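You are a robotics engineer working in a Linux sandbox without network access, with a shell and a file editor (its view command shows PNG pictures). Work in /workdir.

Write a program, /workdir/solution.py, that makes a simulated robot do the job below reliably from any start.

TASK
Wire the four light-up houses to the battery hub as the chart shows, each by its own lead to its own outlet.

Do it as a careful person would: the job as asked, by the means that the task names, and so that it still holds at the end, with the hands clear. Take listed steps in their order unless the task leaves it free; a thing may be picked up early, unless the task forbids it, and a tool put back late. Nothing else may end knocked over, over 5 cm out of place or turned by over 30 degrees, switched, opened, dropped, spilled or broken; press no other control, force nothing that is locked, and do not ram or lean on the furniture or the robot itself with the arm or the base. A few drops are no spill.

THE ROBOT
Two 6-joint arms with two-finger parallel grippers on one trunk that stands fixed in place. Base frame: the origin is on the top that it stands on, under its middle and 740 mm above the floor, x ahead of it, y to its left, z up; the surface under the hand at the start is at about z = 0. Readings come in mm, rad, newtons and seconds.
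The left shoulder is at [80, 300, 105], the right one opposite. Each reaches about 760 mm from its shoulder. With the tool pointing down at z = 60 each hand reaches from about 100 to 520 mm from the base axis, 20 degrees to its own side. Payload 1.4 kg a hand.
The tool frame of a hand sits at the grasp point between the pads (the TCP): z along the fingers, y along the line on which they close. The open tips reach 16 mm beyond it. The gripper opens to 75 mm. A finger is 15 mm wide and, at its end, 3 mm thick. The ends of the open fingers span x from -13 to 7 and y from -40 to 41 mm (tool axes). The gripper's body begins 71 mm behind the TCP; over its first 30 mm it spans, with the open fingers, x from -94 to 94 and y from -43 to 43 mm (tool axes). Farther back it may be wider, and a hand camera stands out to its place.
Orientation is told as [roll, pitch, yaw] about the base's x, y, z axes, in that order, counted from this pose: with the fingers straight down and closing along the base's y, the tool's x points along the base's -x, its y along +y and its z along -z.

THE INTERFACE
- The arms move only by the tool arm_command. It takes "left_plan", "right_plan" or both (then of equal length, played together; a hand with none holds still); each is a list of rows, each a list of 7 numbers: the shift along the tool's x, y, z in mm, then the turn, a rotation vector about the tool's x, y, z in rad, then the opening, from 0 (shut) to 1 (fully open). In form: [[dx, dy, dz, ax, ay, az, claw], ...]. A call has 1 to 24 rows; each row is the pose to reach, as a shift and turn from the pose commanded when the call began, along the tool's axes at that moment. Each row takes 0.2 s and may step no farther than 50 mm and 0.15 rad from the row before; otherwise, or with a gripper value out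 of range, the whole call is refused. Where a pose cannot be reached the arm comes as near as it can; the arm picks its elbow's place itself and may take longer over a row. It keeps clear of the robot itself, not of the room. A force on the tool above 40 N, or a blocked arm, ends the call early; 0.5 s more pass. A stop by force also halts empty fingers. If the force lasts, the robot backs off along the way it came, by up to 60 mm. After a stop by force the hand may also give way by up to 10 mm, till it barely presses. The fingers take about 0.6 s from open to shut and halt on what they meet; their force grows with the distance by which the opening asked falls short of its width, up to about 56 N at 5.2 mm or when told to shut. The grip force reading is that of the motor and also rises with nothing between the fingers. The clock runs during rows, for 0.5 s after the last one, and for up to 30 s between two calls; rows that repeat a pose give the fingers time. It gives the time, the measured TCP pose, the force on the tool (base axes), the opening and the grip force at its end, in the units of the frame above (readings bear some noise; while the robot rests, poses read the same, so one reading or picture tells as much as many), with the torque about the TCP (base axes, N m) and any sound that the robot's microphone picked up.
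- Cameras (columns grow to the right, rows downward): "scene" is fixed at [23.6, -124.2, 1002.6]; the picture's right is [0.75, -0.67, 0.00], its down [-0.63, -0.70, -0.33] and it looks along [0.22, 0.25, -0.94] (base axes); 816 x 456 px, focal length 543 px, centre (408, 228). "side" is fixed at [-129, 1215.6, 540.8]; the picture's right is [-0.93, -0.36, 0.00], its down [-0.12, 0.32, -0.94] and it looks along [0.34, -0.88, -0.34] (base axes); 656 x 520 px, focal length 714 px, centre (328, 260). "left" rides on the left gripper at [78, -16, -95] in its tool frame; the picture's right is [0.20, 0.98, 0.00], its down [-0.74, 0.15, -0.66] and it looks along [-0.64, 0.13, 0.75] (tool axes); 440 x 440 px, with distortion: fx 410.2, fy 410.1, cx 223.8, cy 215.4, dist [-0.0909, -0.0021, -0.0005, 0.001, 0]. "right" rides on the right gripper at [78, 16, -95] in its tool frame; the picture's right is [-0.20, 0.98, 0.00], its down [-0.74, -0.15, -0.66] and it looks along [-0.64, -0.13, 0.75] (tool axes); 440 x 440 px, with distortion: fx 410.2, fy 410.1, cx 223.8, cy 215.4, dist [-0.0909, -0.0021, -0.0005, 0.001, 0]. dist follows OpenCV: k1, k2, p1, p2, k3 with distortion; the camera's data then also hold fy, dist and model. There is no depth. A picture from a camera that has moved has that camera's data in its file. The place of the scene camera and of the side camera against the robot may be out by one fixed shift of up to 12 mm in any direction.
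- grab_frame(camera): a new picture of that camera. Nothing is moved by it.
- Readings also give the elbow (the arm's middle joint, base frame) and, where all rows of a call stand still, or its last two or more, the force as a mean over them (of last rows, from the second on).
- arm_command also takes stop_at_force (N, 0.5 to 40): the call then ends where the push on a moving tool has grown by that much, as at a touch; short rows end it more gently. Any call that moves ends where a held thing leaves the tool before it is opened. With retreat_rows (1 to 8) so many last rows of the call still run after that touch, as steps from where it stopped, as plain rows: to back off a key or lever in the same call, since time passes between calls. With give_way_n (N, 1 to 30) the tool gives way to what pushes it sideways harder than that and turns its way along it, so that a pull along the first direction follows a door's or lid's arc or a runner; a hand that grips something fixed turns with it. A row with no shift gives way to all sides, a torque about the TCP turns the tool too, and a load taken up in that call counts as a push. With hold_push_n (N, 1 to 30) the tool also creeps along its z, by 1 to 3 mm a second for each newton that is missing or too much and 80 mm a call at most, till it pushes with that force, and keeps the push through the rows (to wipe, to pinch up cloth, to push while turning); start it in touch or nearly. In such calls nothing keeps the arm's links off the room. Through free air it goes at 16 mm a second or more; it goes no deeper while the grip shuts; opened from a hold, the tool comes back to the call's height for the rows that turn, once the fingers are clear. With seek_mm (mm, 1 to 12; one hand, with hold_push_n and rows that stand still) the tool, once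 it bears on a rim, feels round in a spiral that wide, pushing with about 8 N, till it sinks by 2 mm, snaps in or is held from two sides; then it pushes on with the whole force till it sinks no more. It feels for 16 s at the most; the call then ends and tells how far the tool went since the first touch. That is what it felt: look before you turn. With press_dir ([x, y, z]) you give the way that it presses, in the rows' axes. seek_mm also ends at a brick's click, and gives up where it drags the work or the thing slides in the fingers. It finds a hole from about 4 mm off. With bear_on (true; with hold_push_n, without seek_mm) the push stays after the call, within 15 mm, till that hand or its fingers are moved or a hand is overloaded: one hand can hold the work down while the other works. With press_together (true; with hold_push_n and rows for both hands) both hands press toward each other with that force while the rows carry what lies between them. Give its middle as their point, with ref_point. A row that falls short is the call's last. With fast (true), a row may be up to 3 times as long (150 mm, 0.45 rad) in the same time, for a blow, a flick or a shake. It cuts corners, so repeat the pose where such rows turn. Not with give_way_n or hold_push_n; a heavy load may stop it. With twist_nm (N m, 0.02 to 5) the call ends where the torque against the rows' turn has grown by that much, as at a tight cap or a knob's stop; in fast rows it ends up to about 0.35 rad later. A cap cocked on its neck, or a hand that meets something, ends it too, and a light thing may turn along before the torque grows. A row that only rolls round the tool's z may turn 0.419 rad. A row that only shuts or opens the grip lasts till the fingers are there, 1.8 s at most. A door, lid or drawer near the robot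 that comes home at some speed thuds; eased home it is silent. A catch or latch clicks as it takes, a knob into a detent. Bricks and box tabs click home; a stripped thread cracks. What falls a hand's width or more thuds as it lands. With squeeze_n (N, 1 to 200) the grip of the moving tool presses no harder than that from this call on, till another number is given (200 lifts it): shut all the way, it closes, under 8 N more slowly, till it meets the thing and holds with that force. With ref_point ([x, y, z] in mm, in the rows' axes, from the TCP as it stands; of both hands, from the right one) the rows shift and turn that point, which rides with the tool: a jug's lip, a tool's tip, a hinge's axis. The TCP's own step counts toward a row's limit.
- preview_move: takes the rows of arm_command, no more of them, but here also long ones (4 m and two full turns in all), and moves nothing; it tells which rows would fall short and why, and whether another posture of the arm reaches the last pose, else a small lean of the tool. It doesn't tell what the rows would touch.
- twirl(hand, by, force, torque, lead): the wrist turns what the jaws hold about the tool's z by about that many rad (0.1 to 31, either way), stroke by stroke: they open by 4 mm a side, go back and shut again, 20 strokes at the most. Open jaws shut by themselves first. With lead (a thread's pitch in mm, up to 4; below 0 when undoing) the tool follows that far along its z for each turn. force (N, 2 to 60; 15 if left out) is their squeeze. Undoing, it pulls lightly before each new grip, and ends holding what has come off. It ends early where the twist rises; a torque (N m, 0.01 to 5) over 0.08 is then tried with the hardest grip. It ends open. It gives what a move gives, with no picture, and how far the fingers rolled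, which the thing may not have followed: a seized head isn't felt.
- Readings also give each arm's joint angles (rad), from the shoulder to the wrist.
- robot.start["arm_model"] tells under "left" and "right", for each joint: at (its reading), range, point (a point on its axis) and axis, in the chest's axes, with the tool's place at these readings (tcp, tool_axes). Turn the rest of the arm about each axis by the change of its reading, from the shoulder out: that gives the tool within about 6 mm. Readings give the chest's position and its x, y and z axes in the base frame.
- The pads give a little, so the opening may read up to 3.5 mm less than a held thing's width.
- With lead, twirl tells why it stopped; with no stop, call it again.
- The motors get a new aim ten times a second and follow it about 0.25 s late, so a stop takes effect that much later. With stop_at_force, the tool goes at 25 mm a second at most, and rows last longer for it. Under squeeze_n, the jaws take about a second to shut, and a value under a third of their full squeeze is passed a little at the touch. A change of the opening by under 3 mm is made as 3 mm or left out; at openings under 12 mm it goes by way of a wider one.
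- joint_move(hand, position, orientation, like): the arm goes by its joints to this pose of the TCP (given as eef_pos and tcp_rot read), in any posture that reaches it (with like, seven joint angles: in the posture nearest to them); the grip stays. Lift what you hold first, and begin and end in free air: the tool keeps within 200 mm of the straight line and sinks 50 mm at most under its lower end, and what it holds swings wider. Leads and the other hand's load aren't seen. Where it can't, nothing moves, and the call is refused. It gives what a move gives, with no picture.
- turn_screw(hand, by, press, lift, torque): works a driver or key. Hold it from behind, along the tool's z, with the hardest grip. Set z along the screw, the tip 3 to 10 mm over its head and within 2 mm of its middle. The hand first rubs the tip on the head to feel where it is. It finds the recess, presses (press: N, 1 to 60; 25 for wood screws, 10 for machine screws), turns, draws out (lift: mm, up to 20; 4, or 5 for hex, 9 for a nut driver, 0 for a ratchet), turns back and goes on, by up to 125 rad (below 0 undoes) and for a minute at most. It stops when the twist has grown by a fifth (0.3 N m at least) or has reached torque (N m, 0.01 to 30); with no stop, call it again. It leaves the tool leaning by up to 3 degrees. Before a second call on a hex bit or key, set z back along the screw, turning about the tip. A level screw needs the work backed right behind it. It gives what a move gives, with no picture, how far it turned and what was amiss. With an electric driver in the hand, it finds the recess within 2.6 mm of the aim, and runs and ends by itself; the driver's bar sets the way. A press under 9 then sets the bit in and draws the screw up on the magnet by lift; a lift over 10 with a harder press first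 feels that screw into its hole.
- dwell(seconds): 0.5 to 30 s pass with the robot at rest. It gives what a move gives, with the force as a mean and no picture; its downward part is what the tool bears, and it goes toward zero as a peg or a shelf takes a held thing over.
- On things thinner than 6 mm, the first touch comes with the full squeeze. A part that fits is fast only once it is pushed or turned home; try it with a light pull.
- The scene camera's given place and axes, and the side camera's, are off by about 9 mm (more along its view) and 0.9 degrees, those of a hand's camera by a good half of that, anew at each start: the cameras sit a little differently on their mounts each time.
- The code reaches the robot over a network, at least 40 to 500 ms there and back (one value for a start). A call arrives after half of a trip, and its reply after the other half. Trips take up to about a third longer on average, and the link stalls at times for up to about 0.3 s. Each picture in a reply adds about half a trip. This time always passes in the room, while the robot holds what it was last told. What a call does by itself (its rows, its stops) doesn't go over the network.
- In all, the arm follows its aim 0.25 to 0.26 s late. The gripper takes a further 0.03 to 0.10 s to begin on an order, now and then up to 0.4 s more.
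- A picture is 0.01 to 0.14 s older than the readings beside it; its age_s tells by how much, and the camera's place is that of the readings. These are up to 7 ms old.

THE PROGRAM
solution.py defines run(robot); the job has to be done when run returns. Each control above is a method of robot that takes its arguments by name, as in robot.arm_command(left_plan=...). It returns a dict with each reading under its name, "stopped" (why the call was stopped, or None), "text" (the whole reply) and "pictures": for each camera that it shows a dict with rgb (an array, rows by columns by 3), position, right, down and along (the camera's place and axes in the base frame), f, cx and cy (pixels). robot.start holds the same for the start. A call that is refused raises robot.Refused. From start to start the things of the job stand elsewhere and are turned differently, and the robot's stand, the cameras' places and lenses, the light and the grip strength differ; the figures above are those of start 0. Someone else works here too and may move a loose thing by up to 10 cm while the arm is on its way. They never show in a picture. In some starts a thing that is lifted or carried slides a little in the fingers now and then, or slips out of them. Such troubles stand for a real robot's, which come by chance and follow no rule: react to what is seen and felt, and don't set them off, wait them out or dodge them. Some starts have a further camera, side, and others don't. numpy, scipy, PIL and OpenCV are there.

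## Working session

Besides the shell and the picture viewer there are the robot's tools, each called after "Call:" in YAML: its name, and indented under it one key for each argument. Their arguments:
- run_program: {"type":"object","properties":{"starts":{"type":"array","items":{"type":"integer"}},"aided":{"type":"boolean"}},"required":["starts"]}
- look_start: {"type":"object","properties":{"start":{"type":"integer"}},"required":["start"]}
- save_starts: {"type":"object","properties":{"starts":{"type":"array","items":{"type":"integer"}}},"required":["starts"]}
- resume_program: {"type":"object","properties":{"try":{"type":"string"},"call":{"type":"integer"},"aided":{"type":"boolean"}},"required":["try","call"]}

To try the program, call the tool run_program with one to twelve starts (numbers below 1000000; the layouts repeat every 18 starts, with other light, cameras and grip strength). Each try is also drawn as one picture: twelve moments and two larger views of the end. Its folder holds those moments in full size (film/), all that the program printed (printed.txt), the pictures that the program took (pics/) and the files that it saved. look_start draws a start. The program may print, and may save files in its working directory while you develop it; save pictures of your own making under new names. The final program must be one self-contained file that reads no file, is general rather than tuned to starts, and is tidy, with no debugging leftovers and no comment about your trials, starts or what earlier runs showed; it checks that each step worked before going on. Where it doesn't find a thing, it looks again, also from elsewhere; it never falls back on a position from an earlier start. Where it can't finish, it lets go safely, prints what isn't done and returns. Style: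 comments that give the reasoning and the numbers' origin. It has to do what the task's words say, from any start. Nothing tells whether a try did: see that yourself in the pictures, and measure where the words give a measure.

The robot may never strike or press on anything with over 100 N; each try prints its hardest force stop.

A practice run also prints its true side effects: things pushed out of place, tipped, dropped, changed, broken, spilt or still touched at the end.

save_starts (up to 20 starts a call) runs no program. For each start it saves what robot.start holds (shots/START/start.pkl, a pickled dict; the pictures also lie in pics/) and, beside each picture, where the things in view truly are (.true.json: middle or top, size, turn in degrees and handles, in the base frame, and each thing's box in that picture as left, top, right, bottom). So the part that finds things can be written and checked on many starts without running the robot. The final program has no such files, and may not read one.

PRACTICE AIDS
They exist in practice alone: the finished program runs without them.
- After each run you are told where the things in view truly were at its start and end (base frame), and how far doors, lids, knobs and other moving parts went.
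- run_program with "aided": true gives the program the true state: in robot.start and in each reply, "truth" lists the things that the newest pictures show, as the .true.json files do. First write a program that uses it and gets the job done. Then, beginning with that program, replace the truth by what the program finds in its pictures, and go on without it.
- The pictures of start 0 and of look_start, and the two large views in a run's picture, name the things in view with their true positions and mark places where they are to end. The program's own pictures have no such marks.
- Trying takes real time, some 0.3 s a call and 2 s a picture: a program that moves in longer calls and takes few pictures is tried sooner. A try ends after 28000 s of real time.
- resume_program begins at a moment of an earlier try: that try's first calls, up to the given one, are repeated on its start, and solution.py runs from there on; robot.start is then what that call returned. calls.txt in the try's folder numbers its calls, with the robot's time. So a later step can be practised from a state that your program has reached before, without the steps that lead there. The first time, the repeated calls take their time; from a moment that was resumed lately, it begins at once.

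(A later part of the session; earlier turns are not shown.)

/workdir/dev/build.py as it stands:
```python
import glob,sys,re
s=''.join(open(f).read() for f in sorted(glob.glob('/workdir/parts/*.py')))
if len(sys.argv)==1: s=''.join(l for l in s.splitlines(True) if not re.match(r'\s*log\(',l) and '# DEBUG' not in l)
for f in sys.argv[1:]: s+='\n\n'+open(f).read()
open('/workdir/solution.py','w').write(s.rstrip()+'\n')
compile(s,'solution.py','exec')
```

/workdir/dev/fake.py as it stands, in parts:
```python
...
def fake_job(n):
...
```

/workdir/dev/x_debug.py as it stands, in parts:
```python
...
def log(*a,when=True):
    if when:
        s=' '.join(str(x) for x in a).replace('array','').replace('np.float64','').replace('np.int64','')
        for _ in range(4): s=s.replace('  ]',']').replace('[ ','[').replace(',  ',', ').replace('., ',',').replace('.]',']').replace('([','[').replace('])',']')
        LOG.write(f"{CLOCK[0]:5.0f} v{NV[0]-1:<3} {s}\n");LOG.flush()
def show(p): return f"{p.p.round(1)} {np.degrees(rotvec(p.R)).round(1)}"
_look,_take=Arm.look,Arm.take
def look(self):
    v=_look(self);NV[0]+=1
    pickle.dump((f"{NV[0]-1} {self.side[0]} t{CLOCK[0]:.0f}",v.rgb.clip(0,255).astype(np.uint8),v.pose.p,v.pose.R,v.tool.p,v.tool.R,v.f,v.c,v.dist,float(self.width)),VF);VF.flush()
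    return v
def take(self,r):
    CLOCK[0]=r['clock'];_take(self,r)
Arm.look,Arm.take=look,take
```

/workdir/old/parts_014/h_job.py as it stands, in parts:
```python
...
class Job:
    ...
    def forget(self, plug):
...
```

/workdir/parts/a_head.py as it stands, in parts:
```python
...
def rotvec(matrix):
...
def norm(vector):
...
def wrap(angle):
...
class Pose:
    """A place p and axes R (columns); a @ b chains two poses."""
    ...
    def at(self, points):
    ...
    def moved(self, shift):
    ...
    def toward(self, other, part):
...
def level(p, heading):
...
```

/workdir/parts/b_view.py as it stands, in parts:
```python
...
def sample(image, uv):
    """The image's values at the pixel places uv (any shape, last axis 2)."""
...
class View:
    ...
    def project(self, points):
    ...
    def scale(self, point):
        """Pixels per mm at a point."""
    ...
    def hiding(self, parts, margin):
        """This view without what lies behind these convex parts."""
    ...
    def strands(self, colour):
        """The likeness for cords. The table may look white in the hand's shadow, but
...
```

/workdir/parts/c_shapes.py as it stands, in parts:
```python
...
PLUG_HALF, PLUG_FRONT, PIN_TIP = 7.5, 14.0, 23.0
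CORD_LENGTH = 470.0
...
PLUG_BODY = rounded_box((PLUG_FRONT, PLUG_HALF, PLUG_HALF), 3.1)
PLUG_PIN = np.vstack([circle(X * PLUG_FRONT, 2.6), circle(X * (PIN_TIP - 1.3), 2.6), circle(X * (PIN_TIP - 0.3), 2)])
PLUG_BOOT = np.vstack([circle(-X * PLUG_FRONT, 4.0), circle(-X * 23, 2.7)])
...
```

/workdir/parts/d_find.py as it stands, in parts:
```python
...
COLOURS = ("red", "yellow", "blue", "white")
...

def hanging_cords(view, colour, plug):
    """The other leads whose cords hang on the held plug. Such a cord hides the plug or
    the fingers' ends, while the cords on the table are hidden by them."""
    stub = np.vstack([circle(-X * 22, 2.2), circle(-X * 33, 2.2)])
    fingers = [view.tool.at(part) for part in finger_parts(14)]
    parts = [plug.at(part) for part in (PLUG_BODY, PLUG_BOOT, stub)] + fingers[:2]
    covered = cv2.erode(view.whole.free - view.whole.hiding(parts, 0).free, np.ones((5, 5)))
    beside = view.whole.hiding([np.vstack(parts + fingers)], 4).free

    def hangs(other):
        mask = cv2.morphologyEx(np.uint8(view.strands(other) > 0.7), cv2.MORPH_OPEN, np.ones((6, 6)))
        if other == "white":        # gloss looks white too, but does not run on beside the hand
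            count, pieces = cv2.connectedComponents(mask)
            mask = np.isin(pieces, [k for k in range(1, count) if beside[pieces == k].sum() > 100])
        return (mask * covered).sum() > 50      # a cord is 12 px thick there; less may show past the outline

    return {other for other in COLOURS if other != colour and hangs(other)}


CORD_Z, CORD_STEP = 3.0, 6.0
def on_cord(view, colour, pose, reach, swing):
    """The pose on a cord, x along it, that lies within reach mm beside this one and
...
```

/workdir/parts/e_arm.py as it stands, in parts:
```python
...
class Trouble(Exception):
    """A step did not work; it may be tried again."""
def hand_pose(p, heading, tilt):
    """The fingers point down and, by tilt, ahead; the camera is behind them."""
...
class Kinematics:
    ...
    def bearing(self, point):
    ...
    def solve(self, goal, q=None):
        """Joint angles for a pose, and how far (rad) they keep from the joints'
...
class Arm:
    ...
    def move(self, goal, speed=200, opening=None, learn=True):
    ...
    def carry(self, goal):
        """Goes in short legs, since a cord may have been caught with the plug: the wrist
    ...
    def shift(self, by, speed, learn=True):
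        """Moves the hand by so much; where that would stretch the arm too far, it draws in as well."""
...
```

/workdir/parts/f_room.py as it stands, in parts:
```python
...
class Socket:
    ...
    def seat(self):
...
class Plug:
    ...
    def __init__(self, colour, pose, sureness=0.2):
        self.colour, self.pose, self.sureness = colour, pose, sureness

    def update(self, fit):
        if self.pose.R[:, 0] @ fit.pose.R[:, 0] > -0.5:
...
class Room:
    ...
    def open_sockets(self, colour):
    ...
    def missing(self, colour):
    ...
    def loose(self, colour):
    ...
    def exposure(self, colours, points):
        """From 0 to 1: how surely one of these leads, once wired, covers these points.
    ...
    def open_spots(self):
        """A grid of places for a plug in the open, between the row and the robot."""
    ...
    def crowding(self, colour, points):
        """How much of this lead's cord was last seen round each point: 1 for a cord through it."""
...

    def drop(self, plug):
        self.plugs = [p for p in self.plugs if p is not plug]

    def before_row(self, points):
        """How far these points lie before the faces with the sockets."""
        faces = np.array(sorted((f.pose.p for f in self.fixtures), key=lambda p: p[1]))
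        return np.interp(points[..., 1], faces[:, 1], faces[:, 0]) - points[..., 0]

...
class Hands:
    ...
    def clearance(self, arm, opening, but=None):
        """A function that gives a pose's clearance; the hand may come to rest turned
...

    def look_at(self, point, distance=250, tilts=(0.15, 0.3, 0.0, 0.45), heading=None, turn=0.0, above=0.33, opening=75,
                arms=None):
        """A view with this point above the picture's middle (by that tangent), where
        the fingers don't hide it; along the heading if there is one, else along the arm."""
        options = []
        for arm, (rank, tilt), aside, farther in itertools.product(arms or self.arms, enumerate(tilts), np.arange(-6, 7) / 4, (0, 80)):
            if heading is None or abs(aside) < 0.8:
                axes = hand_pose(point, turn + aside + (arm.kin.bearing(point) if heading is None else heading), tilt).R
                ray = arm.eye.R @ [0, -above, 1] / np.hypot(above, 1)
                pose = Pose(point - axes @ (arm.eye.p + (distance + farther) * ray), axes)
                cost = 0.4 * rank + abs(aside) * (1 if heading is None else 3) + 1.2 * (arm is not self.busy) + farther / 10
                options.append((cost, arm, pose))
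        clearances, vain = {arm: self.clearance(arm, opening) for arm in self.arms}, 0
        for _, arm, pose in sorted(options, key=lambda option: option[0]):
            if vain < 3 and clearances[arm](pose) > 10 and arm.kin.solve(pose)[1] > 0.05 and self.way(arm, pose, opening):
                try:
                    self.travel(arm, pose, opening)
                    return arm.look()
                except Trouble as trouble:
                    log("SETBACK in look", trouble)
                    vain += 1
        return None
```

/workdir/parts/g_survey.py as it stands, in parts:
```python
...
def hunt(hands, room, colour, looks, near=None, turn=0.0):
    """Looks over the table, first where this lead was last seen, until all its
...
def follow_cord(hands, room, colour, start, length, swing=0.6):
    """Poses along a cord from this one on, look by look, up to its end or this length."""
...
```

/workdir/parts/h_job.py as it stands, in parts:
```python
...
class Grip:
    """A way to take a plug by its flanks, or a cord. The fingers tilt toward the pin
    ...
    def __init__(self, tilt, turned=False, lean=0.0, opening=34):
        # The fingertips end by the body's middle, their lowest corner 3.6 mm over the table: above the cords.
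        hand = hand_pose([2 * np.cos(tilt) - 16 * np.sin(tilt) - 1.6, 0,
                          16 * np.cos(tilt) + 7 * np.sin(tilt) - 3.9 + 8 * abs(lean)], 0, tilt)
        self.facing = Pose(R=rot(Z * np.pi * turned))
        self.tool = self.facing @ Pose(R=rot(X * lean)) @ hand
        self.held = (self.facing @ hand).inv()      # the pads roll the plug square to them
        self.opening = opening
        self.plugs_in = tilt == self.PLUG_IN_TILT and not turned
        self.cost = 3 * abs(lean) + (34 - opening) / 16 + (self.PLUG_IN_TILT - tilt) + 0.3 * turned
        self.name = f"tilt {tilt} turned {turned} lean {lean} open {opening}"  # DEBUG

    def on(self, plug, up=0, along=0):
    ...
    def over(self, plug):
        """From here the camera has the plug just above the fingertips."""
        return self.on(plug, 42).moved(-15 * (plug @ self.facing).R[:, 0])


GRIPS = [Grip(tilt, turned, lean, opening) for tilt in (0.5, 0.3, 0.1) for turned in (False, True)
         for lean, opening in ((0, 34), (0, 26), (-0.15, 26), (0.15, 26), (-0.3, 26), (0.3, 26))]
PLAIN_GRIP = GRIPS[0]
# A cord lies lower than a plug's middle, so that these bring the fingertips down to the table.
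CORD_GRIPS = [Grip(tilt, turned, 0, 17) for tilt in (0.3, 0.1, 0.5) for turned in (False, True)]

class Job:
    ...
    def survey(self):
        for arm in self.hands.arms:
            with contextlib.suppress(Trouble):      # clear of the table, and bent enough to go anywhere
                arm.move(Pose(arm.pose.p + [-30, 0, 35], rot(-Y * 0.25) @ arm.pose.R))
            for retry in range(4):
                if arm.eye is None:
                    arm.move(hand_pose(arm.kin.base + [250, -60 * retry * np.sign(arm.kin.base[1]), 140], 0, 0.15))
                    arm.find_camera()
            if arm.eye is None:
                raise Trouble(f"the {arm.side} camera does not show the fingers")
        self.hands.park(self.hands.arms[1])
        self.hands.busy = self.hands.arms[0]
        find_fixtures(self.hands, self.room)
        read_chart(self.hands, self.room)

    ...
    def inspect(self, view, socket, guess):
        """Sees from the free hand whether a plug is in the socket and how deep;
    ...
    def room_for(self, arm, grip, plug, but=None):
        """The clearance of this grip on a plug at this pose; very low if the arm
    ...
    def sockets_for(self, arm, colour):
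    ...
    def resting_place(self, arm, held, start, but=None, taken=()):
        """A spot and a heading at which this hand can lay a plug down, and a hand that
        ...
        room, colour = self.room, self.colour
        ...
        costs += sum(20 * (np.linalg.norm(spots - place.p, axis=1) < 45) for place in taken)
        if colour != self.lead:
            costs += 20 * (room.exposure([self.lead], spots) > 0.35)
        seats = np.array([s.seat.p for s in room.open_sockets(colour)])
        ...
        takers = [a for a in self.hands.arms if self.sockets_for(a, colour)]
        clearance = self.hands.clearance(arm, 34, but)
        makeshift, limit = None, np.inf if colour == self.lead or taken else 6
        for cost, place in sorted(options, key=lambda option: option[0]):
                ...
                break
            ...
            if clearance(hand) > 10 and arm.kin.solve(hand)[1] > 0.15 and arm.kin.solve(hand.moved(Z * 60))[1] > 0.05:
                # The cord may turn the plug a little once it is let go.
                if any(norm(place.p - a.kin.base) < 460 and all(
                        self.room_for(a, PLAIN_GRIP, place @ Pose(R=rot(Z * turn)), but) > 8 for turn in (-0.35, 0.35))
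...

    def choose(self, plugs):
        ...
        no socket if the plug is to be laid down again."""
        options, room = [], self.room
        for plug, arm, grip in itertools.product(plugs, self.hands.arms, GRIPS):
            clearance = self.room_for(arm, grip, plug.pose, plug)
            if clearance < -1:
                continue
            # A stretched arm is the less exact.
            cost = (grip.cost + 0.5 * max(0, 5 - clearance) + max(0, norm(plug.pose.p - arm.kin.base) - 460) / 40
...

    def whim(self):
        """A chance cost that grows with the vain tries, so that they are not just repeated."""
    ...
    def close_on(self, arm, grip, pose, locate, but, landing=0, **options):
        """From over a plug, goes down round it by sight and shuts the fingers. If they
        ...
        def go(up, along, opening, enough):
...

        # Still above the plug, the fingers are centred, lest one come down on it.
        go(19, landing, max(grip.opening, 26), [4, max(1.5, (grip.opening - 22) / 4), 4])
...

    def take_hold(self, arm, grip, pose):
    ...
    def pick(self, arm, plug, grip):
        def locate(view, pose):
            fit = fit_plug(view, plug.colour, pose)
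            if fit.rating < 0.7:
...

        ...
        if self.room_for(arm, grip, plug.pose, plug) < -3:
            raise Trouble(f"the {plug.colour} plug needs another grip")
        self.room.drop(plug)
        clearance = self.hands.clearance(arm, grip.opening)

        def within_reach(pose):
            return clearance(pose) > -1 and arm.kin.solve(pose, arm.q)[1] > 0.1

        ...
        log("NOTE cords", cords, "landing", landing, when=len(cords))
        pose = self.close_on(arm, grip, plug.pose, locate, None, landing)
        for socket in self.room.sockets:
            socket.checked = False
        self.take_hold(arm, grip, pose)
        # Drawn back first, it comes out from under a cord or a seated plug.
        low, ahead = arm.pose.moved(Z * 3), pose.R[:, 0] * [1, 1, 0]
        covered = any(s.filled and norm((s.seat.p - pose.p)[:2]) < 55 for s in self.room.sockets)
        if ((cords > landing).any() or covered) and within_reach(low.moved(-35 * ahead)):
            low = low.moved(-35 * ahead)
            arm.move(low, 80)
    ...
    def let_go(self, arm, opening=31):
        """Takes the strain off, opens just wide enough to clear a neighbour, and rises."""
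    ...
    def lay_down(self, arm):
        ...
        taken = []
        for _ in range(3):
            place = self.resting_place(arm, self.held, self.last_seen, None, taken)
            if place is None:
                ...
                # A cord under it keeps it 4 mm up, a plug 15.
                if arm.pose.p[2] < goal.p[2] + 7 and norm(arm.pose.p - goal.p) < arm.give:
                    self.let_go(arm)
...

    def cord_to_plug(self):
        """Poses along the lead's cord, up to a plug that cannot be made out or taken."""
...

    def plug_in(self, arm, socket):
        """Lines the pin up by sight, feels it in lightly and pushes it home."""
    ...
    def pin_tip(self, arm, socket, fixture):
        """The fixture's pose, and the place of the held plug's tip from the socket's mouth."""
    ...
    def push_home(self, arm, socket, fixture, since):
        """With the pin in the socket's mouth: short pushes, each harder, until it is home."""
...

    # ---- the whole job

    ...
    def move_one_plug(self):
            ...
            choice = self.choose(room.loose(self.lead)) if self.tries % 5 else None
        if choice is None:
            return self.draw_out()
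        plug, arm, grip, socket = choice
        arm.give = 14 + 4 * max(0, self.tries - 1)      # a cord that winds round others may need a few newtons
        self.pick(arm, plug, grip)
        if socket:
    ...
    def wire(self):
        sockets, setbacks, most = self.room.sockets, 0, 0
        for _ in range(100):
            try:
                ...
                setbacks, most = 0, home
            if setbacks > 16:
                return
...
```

View /workdir/dev/t.png

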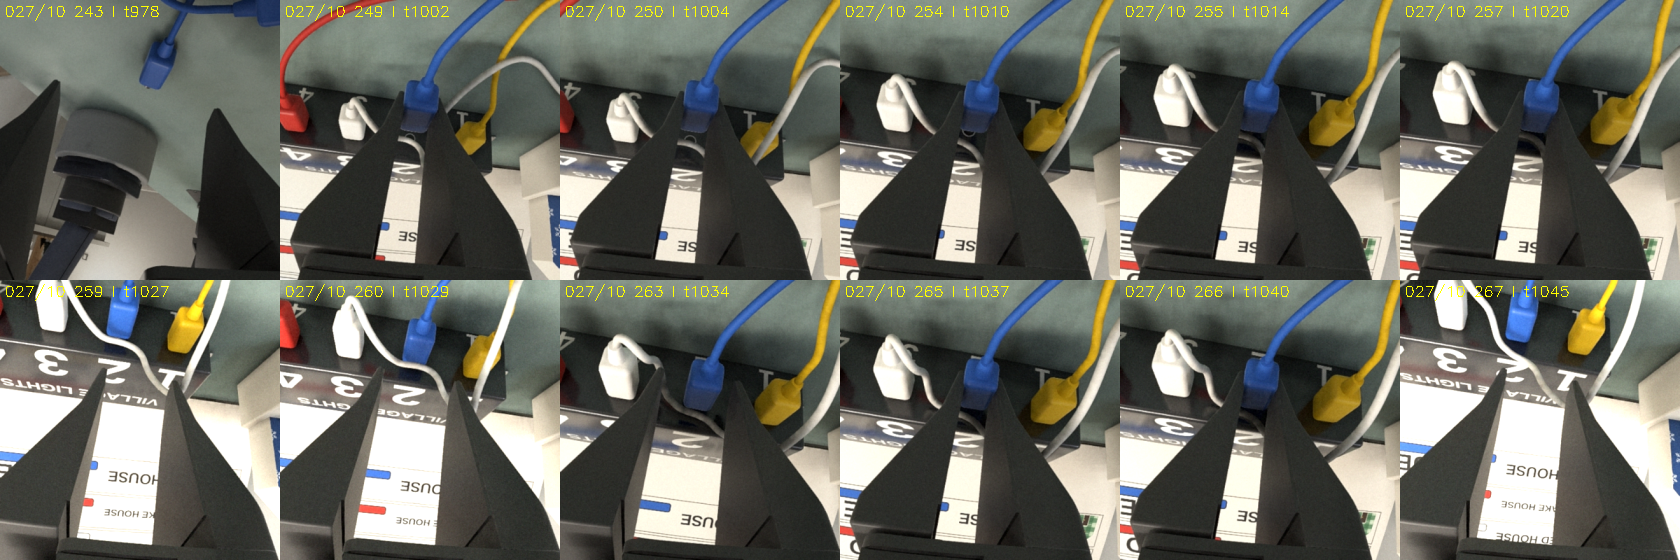

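```bash
cd /workdir && cat > dev/e1.py <<'E'
import sys;sys.path.insert(0,'/workdir/dev');from ed import ed
ed('d','def hanging_cords(view, colour, plug):','''def own_lead_near(view, colour, pose):
    """Does more of its own lead lie across a plug's front half, or close by? The pin would scoop that up."""
    beside = view.hiding([pose.at(part) for part in (PLUG_BODY, PLUG_BOOT, PLUG_PIN)], round(1.6 * view.scale(pose.p))).free
    grid = np.array(list(itertools.product(range(-4, 33), range(-12, 13), [0])))
    return (sample(view.strands(colour) * beside, view.project(pose.at(grid))) > 0.7).sum() > 10      # mm2


def hanging_cords(view, colour, plug):''')
ed('f','''        self.colour, self.pose, self.sureness = colour, pose, sureness
''','''        self.colour, self.pose, self.sureness = colour, pose, sureness
        self.covered = False        # by its own lead
''',
'''    def look_at(self, point, distance=250, tilts=(0.15, 0.3, 0.0, 0.45), heading=None, turn=0.0, above=0.33, opening=75,
                arms=None):''','''    def look_at(self, point, distance=250, tilts=(0.15, 0.3, 0.0, 0.45, -0.2, -0.4), heading=None, turn=0.0, above=0.33,
                opening=75, arms=None):''',
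'''    def drop(self, plug):''','''    def overhung(self, point, reach):
        return any(s.filled and norm((s.seat.p - point)[:2]) < reach for s in self.sockets)

    def drop(self, plug):''')
ed('h',
('        # The fingertips end by the body','        self.facing ='),'''        # The fingertips end by the body's middle, their lowest corner 3.6 mm over the table: above the cords.
        hand = hand_pose([2 * np.cos(tilt) - 16 * np.sin(tilt) - 1.6, 0,
                          16 * np.cos(tilt) + max(7 * np.sin(tilt), -3 * np.sin(tilt)) - 3.9 + 12 * abs(lean)], 0, tilt)
''',
'        self.opening = opening\n        self.plugs_in','        self.tilt, self.opening = tilt, opening\n        self.plugs_in',
'(self.PLUG_IN_TILT - tilt) + 0.3 * turned','(self.PLUG_IN_TILT - tilt) + 0.9 * turned',
'self.on(plug, 42).moved(-15 * (plug','self.on(plug, 42).moved(-30 * self.tilt * (plug',
'''GRIPS = [Grip(tilt, turned, lean, opening) for tilt in (0.5, 0.3, 0.1) for''','''# Close to an arm's base, the hand has to lean away from it.
GRIPS = [Grip(tilt, turned, lean, opening) for tilt in (0.5, 0.3, 0.1, -0.15, -0.35) for''',
'for tilt in (0.3, 0.1, 0.5) for turned','for tilt in (0.3, 0.1, 0.5, -0.2) for turned',
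# resting place
('        if colour != self.lead:\n            costs += 20','        clearance = self.hands.clearance(arm, 34, but)'),'''        if taken:       # no farther than need be, with the cord in tow
            costs += np.linalg.norm(spots - taken[-1].p, axis=1) / 50
        if colour != self.lead:
            costs += 20 * (room.exposure([self.lead], spots) > 0.35)
        seats = np.array([s.seat.p for s in room.open_sockets(colour)])
        takers = [a for a in self.hands.arms if self.sockets_for(a, colour)]
        options = []
        for spot, cost in zip(spots[costs < 20], costs[costs < 20]):
            bearings = np.array([a.kin.bearing(spot) for a in takers if norm(spot - a.kin.base) < 460])
            for heading in np.arange(-6, 7) * 0.3:
                # The plain grip works up to 1.3 rad off an arm's bearing, and the cord turns a plug back by up to 0.6.
                awkward = max(0, abs(wrap(heading - bearings)).min(initial=np.pi) - 0.7)
                options.append((cost + np.linalg.norm(seats - spot, axis=1).min() / 300 + 0.4 * abs(wrap(heading - start.heading))
                                + awkward * (1.5 if colour == self.lead else 0.3) + 0.5 * self.whim(), level(spot, heading)))
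''',
'np.inf if colour == self.lead or taken else 6','np.inf if colour == self.lead or taken else 6.5',
"                # The cord may turn the plug a little once it is let go.\n","",
# choose
'''        options, room = [], self.room
        for plug, arm, grip in itertools.product(plugs, self.hands.arms, GRIPS):''','''        options, room = [], self.room
        if self.colour == self.lead and self.tries < 6:      # others are better drawn out by their cords first
            free = [p for p in plugs if not p.covered and not room.overhung(p.pose.p, 40)]
        else:
            free = [p for p in plugs if not p.covered] or plugs
        for plug, arm, grip in itertools.product(free, self.hands.arms, GRIPS):''',
# close_on
('            for _ in range(4):\n                if self.hands.clearance','        # Still above the plug'),'''            for _ in range(4):
                if self.hands.clearance(arm, opening, but)(grip.on(pose, up, along)) < -4:
                    raise Trouble(f"there is no room for the fingers by the {self.colour} plug")
                goal = grip.on(pose, up, along)
                arm.move(goal, 60, opening)
                held_back = norm((goal.p - arm.pose.p)[:2]) > 5
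                seen = locate(arm.look(), pose)
                pose = pose.toward(seen, 0.6 if norm(seen.p - pose.p) < 6 else 1)       # one fit is 2 mm off along the view
                miss = pose.R.T @ (grip.on(pose, up, along).p - arm.pose.p)
                log("   down", up, along, "miss", miss.round(1), np.degrees(rotvec(pose.R.T @ grip.on(pose).R @ arm.pose.R.T @ pose.R)).round(1))
                if (abs(miss) < enough).all():
                    return
                up += 1.2 * held_back       # a fingertip that rubs on the table holds the soft wrist back
            if miss[2] < -5 or abs(miss[0]) > 2 * enough[0] + 2:
                raise Trouble(f"the fingers do not get down by the {self.colour} plug")

''',
# pick
'''            raise Trouble(f"the {plug.colour} plug needs another grip")
''','''            raise Trouble(f"the {plug.colour} plug needs another grip")
        if not plug.covered and own_lead_near(view, plug.colour, plug.pose):
            plug.covered = True
            raise Trouble(f"the {plug.colour} lead lies over its own plug")
''',
'''        pose = self.close_on(arm, grip, plug.pose, locate, None, landing)
        for socket in self.room.sockets:
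            socket.checked = False
''','''        pose = self.close_on(arm, grip, plug.pose, locate, None, landing)
        self.room.stirred()
''',
('        covered = any(s.filled and norm','            low = low.moved(-35'),'''        if (plug.covered or (cords > landing).any() or self.room.overhung(pose.p, 55)) and within_reach(low.moved(-35 * ahead)):
''',
# lay down
'''        for _ in range(3):
            place = self.resting_place''','''        for _ in range(2):
            place = self.resting_place''',
"if arm.pose.p[2] < goal.p[2] + 7 and norm(arm.pose.p - goal.p) < arm.give:","if arm.pose.p[2] < goal.p[2] + 10:",
# cords
('    def cord_to_plug(self):','    def plug_in('),'''    def cord_paths(self):
        """Poses along the lead's cord, toward a plug that cannot be made out or taken: followed
        from that plug, else from the other end, else from wherever the cord was seen."""
        room, colour = self.room, self.lead
        boot = level(-X * (PIN_TIP + 8), np.pi)
        plugs = [p.pose for p in room.loose(colour)][::1 if self.tries % 2 else -1]
        for pose in [] if room.missing(colour) else plugs:
            yield follow_cord(self.hands, room, colour, pose @ boot, 200)[::-1]
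        for pose in [s.seat for s in room.sockets if s.colour == colour and s.filled] + plugs:
            yield follow_cord(self.hands, room, colour, pose @ boot, CORD_LENGTH)
        cord = room.cells[(room.cords[colour] > 0.8) & (room.before_row(room.cells) > 60)]
        for point in self.chance.permutation(cord)[:2]:
            yield follow_cord(self.hands, room, colour, Pose(point), CORD_LENGTH, np.pi)

    def choose_pinch(self, path):
        """Where to pinch a cord near the end of this path, where to draw it, the hand and the grip."""
        room, colour = self.room, self.lead
        spots, options = room.open_spots(), []
        for back, pose in list(enumerate(path[::-1]))[4:34:2]:
            costs = (abs(np.linalg.norm(spots - pose.p, axis=1) - 110) / 20 + 2 * room.exposure(self.order[:self.order.index(colour)], spots)
                     - (np.linalg.norm(spots - path[-1].p, axis=1) - norm(pose.p - path[-1].p)) / 30)
            for socket in room.sockets:
                if socket.colour == colour and socket.filled:       # the rest of the cord has to stay slack
                    costs += 99 * (np.linalg.norm(spots - socket.seat.p, axis=1) > CORD_LENGTH - 100 - back * CORD_STEP)
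            cost = back / 10 + sum(room.crowding(c, pose.p[None])[0] * (1 if c == colour else 3) for c in COLOURS)
            options += [(cost + costs[k] + self.whim(), pose, spots[k]) for k in costs.argsort()[:6] if costs[k] < 50]
        for (_, pose, spot), grip, arm in itertools.product(sorted(options, key=lambda option: option[0]), CORD_GRIPS, self.hands.arms):
            if self.room_for(arm, grip, pose) > 4 and self.room_for(arm, grip, Pose(spot + Z * 15, pose.R)) > 4:
                return pose, spot, arm, grip
        return None

    def draw_out(self):
        """Pinches the lead's cord near such a plug and drags that into the open."""
        def locate(view, pose):
            found, score = on_cord(view, colour, pose, 9.6, 0.4)
            log("     cord", found.p.round(1), round(np.degrees(found.heading)), round(score, 2))
            return found if score > 0.3 else pose

        room, colour, known = self.room, self.lead, self.room.loose(self.lead)
        for path in self.cord_paths():
            if self.tries % 5 and any(p not in known for p in room.loose(colour)):
                return      # the plug has turned up on the way, or elsewhere than it was thought to lie
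            pinch = self.choose_pinch(path)
            if pinch:
                break
        else:
            room.forget(colour)
            hunt(self.hands, room, colour, 99, None, 0.7 * np.sin(2 * self.tries))
            raise Trouble(f"no hand can get at the {colour} cord")
        pose, spot, arm, grip = pinch
        log("CHOOSE cord", colour, "end", path[-1].p.round(), "at", pose.p.round(), "to", spot, arm.side, grip.name)
        self.hands.travel(arm, grip.over(pose), 26)
        pose, score = on_cord(arm.look(), colour, pose, 16, 0.5)
        if score < 0.3:
            raise Trouble(f"the {colour} cord is not where it seemed to be")
        # Held this lightly, the cord slips before it tears.
        pose = self.close_on(arm, grip, pose, locate, None, squeeze_n=8)
        log("NOTE pinched", arm.width)
        room.stirred()
        room.forget(colour)
        self.last_seen = Pose((path[-1].p + pose.p) / 2)
        if arm.width < 0.3:     # on a cord the pads read 1 mm apart
            raise Trouble(f"the fingers missed the {colour} cord")
        arm.shift(Z * 20, 60)
        arm.carry(grip.on(Pose(spot + Z * 10, pose.R)))
        self.let_go(arm, 17)

''',
# push again
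('        def locate(view, pose):\n            return self.inspect','    # ---- the whole job'),'''        def locate(view, _):
            nonlocal fixture
            pose, fit = self.inspect(view, socket, fixture)
            fixture = fit.pose
            return pose

        self.colour, fixture = socket.colour, socket.fixture.pose
        arm = min(self.hands.arms, key=lambda a: norm(socket.seat.p - a.kin.base))
        self.hands.travel(arm, PLAIN_GRIP.over(socket.seat), PLAIN_GRIP.opening, socket)
        pose = locate(arm.look(), socket.seat)
        if socket.filled:
            self.last_seen = pose = self.close_on(arm, PLAIN_GRIP, pose, locate, socket)
            self.take_hold(arm, PLAIN_GRIP, pose)
            fixture = self.pin_tip(arm, socket, fixture)[0]
            self.push_home(arm, socket, fixture, arm.kin.solve(arm.pose.moved(-X * 5), arm.q)[0])

''',
('''        if choice is None:
            return self.draw_out()''','        self.pick(arm'),'''        for arm in self.hands.arms:
            arm.give = 14 + 4 * max(0, self.tries - 1)      # a cord that winds round others may need a few newtons
        if choice is None:
            return self.draw_out()
        plug, arm, grip, socket = choice
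''',
'for _ in range(100):','for _ in range(150):','if setbacks > 16:','if setbacks > 24:')
ed('f','''    def before_row(self, points):''','''    def forget(self, colour):
        self.plugs = [p for p in self.plugs if p.colour != colour]

    def stirred(self):
        """A lead is being moved, and it may drag others along."""
        for socket in self.sockets:
            socket.checked = False
        for plug in self.plugs:
            plug.covered = False

    def before_row(self, points):''')
E
python3 dev/e1.py && python3 dev/build.py dev/x_debug.py && cat > dev/t_reach.py <<'E'
exec(open('/workdir/dev/fake.py').read())
job=fake_job(3);room=job.room;room.plugs=[];arm=job.hands.arms[0]
job.order=list(COLOURS);job.lead=job.colour='red'
class Stop(Exception): pass
def travel(arm,pose,*a): raise Stop(arm.side,pose)
job.hands.travel=travel
for p in ([130,300],[165,284],[180,300],[200,310],[199,359],[150,380],[130,220],[100,420],[230,300],[344,401],[130,130],[100,0],[140,0],[60,150]):
    row='';t=time.time()
    for h in range(-180,180,15):
        pose=level([*p,7.5],np.radians(h));ok=[g for g in GRIPS for a in job.hands.arms if job.room_for(a,g,pose)>=-1]
        row+='.' if not ok else ('#' if any(g.plugs_in for g in ok) else ('+' if any(g.tilt>0 for g in ok) else '-'))
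    try: job.hands.look_at(np.r_[p,0.]);l='no look'
    except Stop as s: l=f'{s.args[0]} {s.args[1].p.round()}'
    try: job.hands.look_at(np.r_[p,0.],290);l2='no look'
    except Stop as s: l2=f'{s.args[0]} {s.args[1].p.round()}'
    print(p,row,l,l2,round((time.time()-t)/24,2))
E
python3 dev/t_reach.py
```

```text
[130, 300] ........................ right [170. 168. 173.] no look 0.35
[165, 284] .++++++++--..++++++++--. right [162. 146. 173.] right [163. 176. 146.] 0.34
[180, 300] .-+++++##+--.-++##++++-- left [163. 298. 135.] right [176. 192. 146.] 0.33
[200, 310] --+++++###----#####+++-- left [164. 306. 131.] right [188. 143. 200.] 0.35
[199, 359] ---+++++####---+####++++ left [166. 343. 131.] no look 0.34
[150, 380] +--.+++++###+--.++###+++ left [124. 354. 131.] no look 0.35
[130, 220] -++++---.----++++---.--- right [152. 145. 120.] right [151. 138. 161.] 0.29
[100, 420] ++....+++++###....+++##+ left [ 99. 383. 131.] no look 0.38
[230, 300] -+++++####+--+#####++++- left [193. 298. 131.] left [149. 295. 155.] 0.36
[344, 401] +++++++++###########++++ left [310. 387. 131.] left [292. 377. 166.] 0.33
[130, 130] #+####+++++++++++#####++ left [114. 163. 131.] left [104. 180. 166.] 0.23
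[100, 0] .-######+++-.-+++######- left [155.  49. 115.] left [158.  56. 155.] 0.16
[140, 0] -#########++-++######### left [129.  35. 131.] left [134.  57. 166.] 0.19
[60, 150] -###...---+--+++...---+- right [122. 102. 120.] right [145.  84. 146.] 0.2
```

```bash
cd /workdir && wc -l parts/* solution.py && cat parts/g_survey*
```

```text
    68 parts/a_head.py
   300 parts/b_view.py
   191 parts/c_shapes.py
   189 parts/d_find.py
   264 parts/e_arm.py
   316 parts/f_room.py
   155 parts/g_survey.py
   617 parts/h_job.py
  2119 solution.py
  4219 total

# ---------------------------------------------------------------- the survey

def tones(view, points):
    """The colours at those of the points that are seen, as logs against the table."""
    uv = view.project(points[view.sees(points)])
    return np.stack([sample(m, uv) for m in (view.red, view.blue, view.light)], -1) if len(uv) else np.zeros((0, 3))


def note_fixtures(hands, room, view, place):
    """Looks for the hub and the houses round a place; true fits have a support
    over 0.8, false ones under 0.5."""
    guesses = [Pose(place * [1, 1, 0] + Y * y) for y in (-80, -40, 0, 40, 80)]
    fits = [(fit, shape) for shape in (hub_shape, house_shape) for fit in search(view, shape, guesses, (-0.14, 0, 0.14))
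            if fit.support > 0.7 and fit.count > 70 and fit.shares.get(0, 0) > 0.5]
    log(" row", place, [(s.__name__[:3], f.pose.p.round(), round(f.support, 2), f.count) for f, s in fits])
    for fit, shape in fits:
        if shape is hub_shape:
            fixture = room.hub = room.hub or Fixture(shape)
        else:
            known = [h for h in room.houses if norm((h.pose.p - fit.pose.p) * [0.6, 1, 0]) < 45]
            fixture = known[0] if known else Fixture(shape)
            room.houses += [] if known else [fixture]
            fixture.front = np.vstack([fixture.front, tones(view, fit.pose.at(patch(X * FRONT_X, 0, 84, 30, 28, 15)))])
        fixture.weight = max(fixture.weight, fit.count * fit.support)
        hands.calibration.learn(view, fixture, fit)


def find_fixtures(hands, room):
    """Sweeps the far side of the table, first to the left, then to the right,
    and again along other lines until the hub and four houses are seen."""
    def complete():
        return room.hub is not None and len(room.houses) == 4

    def look(place, heading=0.0, arms=None):
        view = hands.look_at(place, 245, (0.15, 0.3, 0.45), heading, above=0.12, arms=arms)
        if view:
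            note_fixtures(hands, room, view, place)
            views.append(view)

    views = []
    # The hands can plug in up to x = 480 or so; a look takes in 100 mm to either side.
    for x, first in ((430, 300), (400, 250), (460, 250), (430, 275)):
        for ys in (range(first, 801, 100), range(first - 100, -701, -100)):
            for y in ys:
                if not complete() and min([abs(f.pose.p[1] - y) for f in room.fixtures] or [0]) < 260:
                    look(np.array([x, y, SOCKET_Z]))
    if not complete():
        raise Trouble("the hub and four houses were not all found")
    for fixture in room.fixtures:
        if fixture.weight < 130 or (fixture is not room.hub and len(fixture.front) < 120):
            look(fixture.pose.at(Z * SOCKET_Z))
    places = [f.pose.p[1] for f in room.fixtures]
    room.span = (min(places) - 115, max(places) + 115)
    # Each hand looks at the hub from two sides, which sets the joints' errors apart.
    for arm in sorted(hands.arms, key=lambda a: a is not hands.busy):
        for heading in (0, 0.8 * np.sign(arm.kin.bearing(room.hub.pose.p))):
            look(room.hub.pose.at(Z * SOCKET_Z), heading, [arm])
    for view in views:
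        view.arm.place(view)
        room.note(view)
    log("fixtures", [(f.pose.p.round(), round(np.degrees(f.pose.heading), 1), round(f.weight), len(f.front)) for f in room.fixtures])
    log("errors", hands.calibration.state[:18].reshape(2, 9) * ([57.3] * 6 + [1] * 3))


def best_match(scores):
    """The column for each row, each used once, and its lead over the next best match."""
    totals = sorted((sum(scores[k, c] for k, c in enumerate(order)), order)
                    for order in itertools.permutations(range(4)))
    return totals[-1][1], totals[-1][0] - totals[-2][0]


def read_row(view, row, houses):
    """How well a row of the chart fits each house, each colour and each number;
    all zero where its field is hidden."""
    icon, name, bar, square = (row.at(patch(0, *field, 9)) for field in (CHART_ICON, CHART_NAME, CHART_BAR, CHART_SQUARE))
    scores = np.zeros((3, 4))
    if view.sees(icon).mean() > 0.6 and view.sees(name).mean() > 0.3:
        # Against the table, the paper round the name is a little redder and lighter.
        tone = tones(view, icon).mean(axis=0) - np.median(tones(view, name), axis=0) + [0.15, -0.05, 0.5]
        scores[0] = [-np.sum(((tone - house.front.mean(axis=0)) * [2, 2, 1]) ** 2) for house in houses]
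    if view.sees(bar).mean() > 0.3:
        scores[1] = [sample(view.likeness(c), view.project(bar[view.sees(bar)])).mean() for c in COLOURS]
    if view.sees(square).all():
        scores[2] = [fit_shape(view, lambda v, p, lines=lines: [lines(v, p)], row, spread_of([0.7] * 3 + [0.01] * 3),
                               (2, 2)).support for lines in CHART_DIGITS.values()]
    return scores


def read_chart(hands, room):
    """Reads which house takes which lead and which outlet, looking from more
    places until each of the three columns is beyond doubt."""
    chart = room.hub.pose @ Pose([210, -170, 90], rot(Y * 0.5))
    scores = np.zeros((4, 3, 4))
    for along, turn in ((180, 0), (180, 0), (60, 0), (220, -0.3), (150, 0.3), (300, 0), (-50, 0), (220, 0.3)):
        view = hands.look_at(chart.at([0, along, 75]), 500, (0.7, 0.8, 0.6), room.hub.pose.heading, turn, 0.22, 0)
        fits = view and search(view, chart_shape, [chart.moved(Y * y) for y in range(-160, 161, 80)])
        log(" chart", fits and (fits[0].pose.p.round(), round(fits[0].support, 2), fits[0].count))
        # Shifted by one row, the fit's support is 0.8 at the most.
        if not fits or fits[0].support < 0.87 or fits[0].count < 150:
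            continue
        chart = fits[0].pose
        view = view.hiding([pose.at(box(low, high)) for house in room.houses for pose, low, high in house.blocks()], 3)
        scores += [read_row(view, chart @ Pose(row), room.houses) for row in CHART_ROWS]
        (houses, colours, numbers), leads = zip(*(best_match(scores[:, k]) for k in range(3)))
        log("  ", houses, colours, numbers, np.round(leads, 2))
        if min(leads) > 0.3:
            for house, colour, number in zip(houses, colours, numbers):
                house, colour = room.houses[house], COLOURS[colour]
                room.sockets += [Socket(f"outlet {number + 1}", room.hub, outlet(number + 1), colour),
                                 Socket("its house", house, Z * SOCKET_Z, colour)]
                print(f"{colour} lead: outlet {number + 1} to the house at y = {house.pose.p[1]:.0f}")
            return
    raise Trouble("the chart could not be read")


def hunt(hands, room, colour, looks, near=None, turn=0.0):
    """Looks over the table, first where this lead was last seen, until all its
    loose plugs are known or so many looks are used up."""
    spots = room.cells[(room.cells[:, :2] % 20 == 0).all(axis=1)] + Z * 4.5
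    spots = spots[(room.before_row(spots) > 8) & (spots[:, 1] > room.span[0] - 40) & (spots[:, 1] < room.span[1] + 40)]
    middle = room.hub.pose.at([-150, 50, 0])
    while room.missing(colour) and len(spots) and looks:
        hints = [p.pose.p for p in room.loose(colour)] or [middle]
        cord = room.cells[room.cords[colour] > 0.6]
        apart = np.linalg.norm(spots[:, None] - spots, axis=2)
        worth = np.exp(-np.linalg.norm(spots - (hints[0] if near is None else near), axis=1) / 120)
        if len(cord) and near is None:
            worth += 0.5 * np.exp(-np.linalg.norm(spots[:, None] - cord, axis=2).min(axis=1) / 60)
        best = ((apart < 70) @ worth).argmax() if near is None else worth.argmax()
        view = hands.look_at(spots[best], turn=turn)
        done, near = apart[best] < 30, None
        log(" hunt", colour, spots[best], view is not None)
        if view:
            room.note(view)
            done |= room.plain(view, spots)
            looks -= 1
        spots = spots[~done]


def follow_cord(hands, room, colour, start, length, swing=0.6):
    """Poses along a cord from this one on, look by look, up to its end or this length."""
    path, goes_on = [start], True
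    for look in range(8):
        view = goes_on and hands.look_at(path[-1].at(X * 30) * [1, 1, 0], 290, turn=0.4 * np.sin(2 * look))
        if not view:
            break
        room.note(view)
        more, goes_on = trace_cord(view, colour, path[-1], swing)
        onward = list(itertools.takewhile(lambda pose: room.before_row(pose.p) > 5, more))
        if onward:
            path, swing = path[:-1] + onward, 0.6
        goes_on = goes_on and len(onward) == len(more) and len(path) * CORD_STEP < length
        log(" follow", colour, len(onward), path[-1].p.round(), goes_on)
    return path
```

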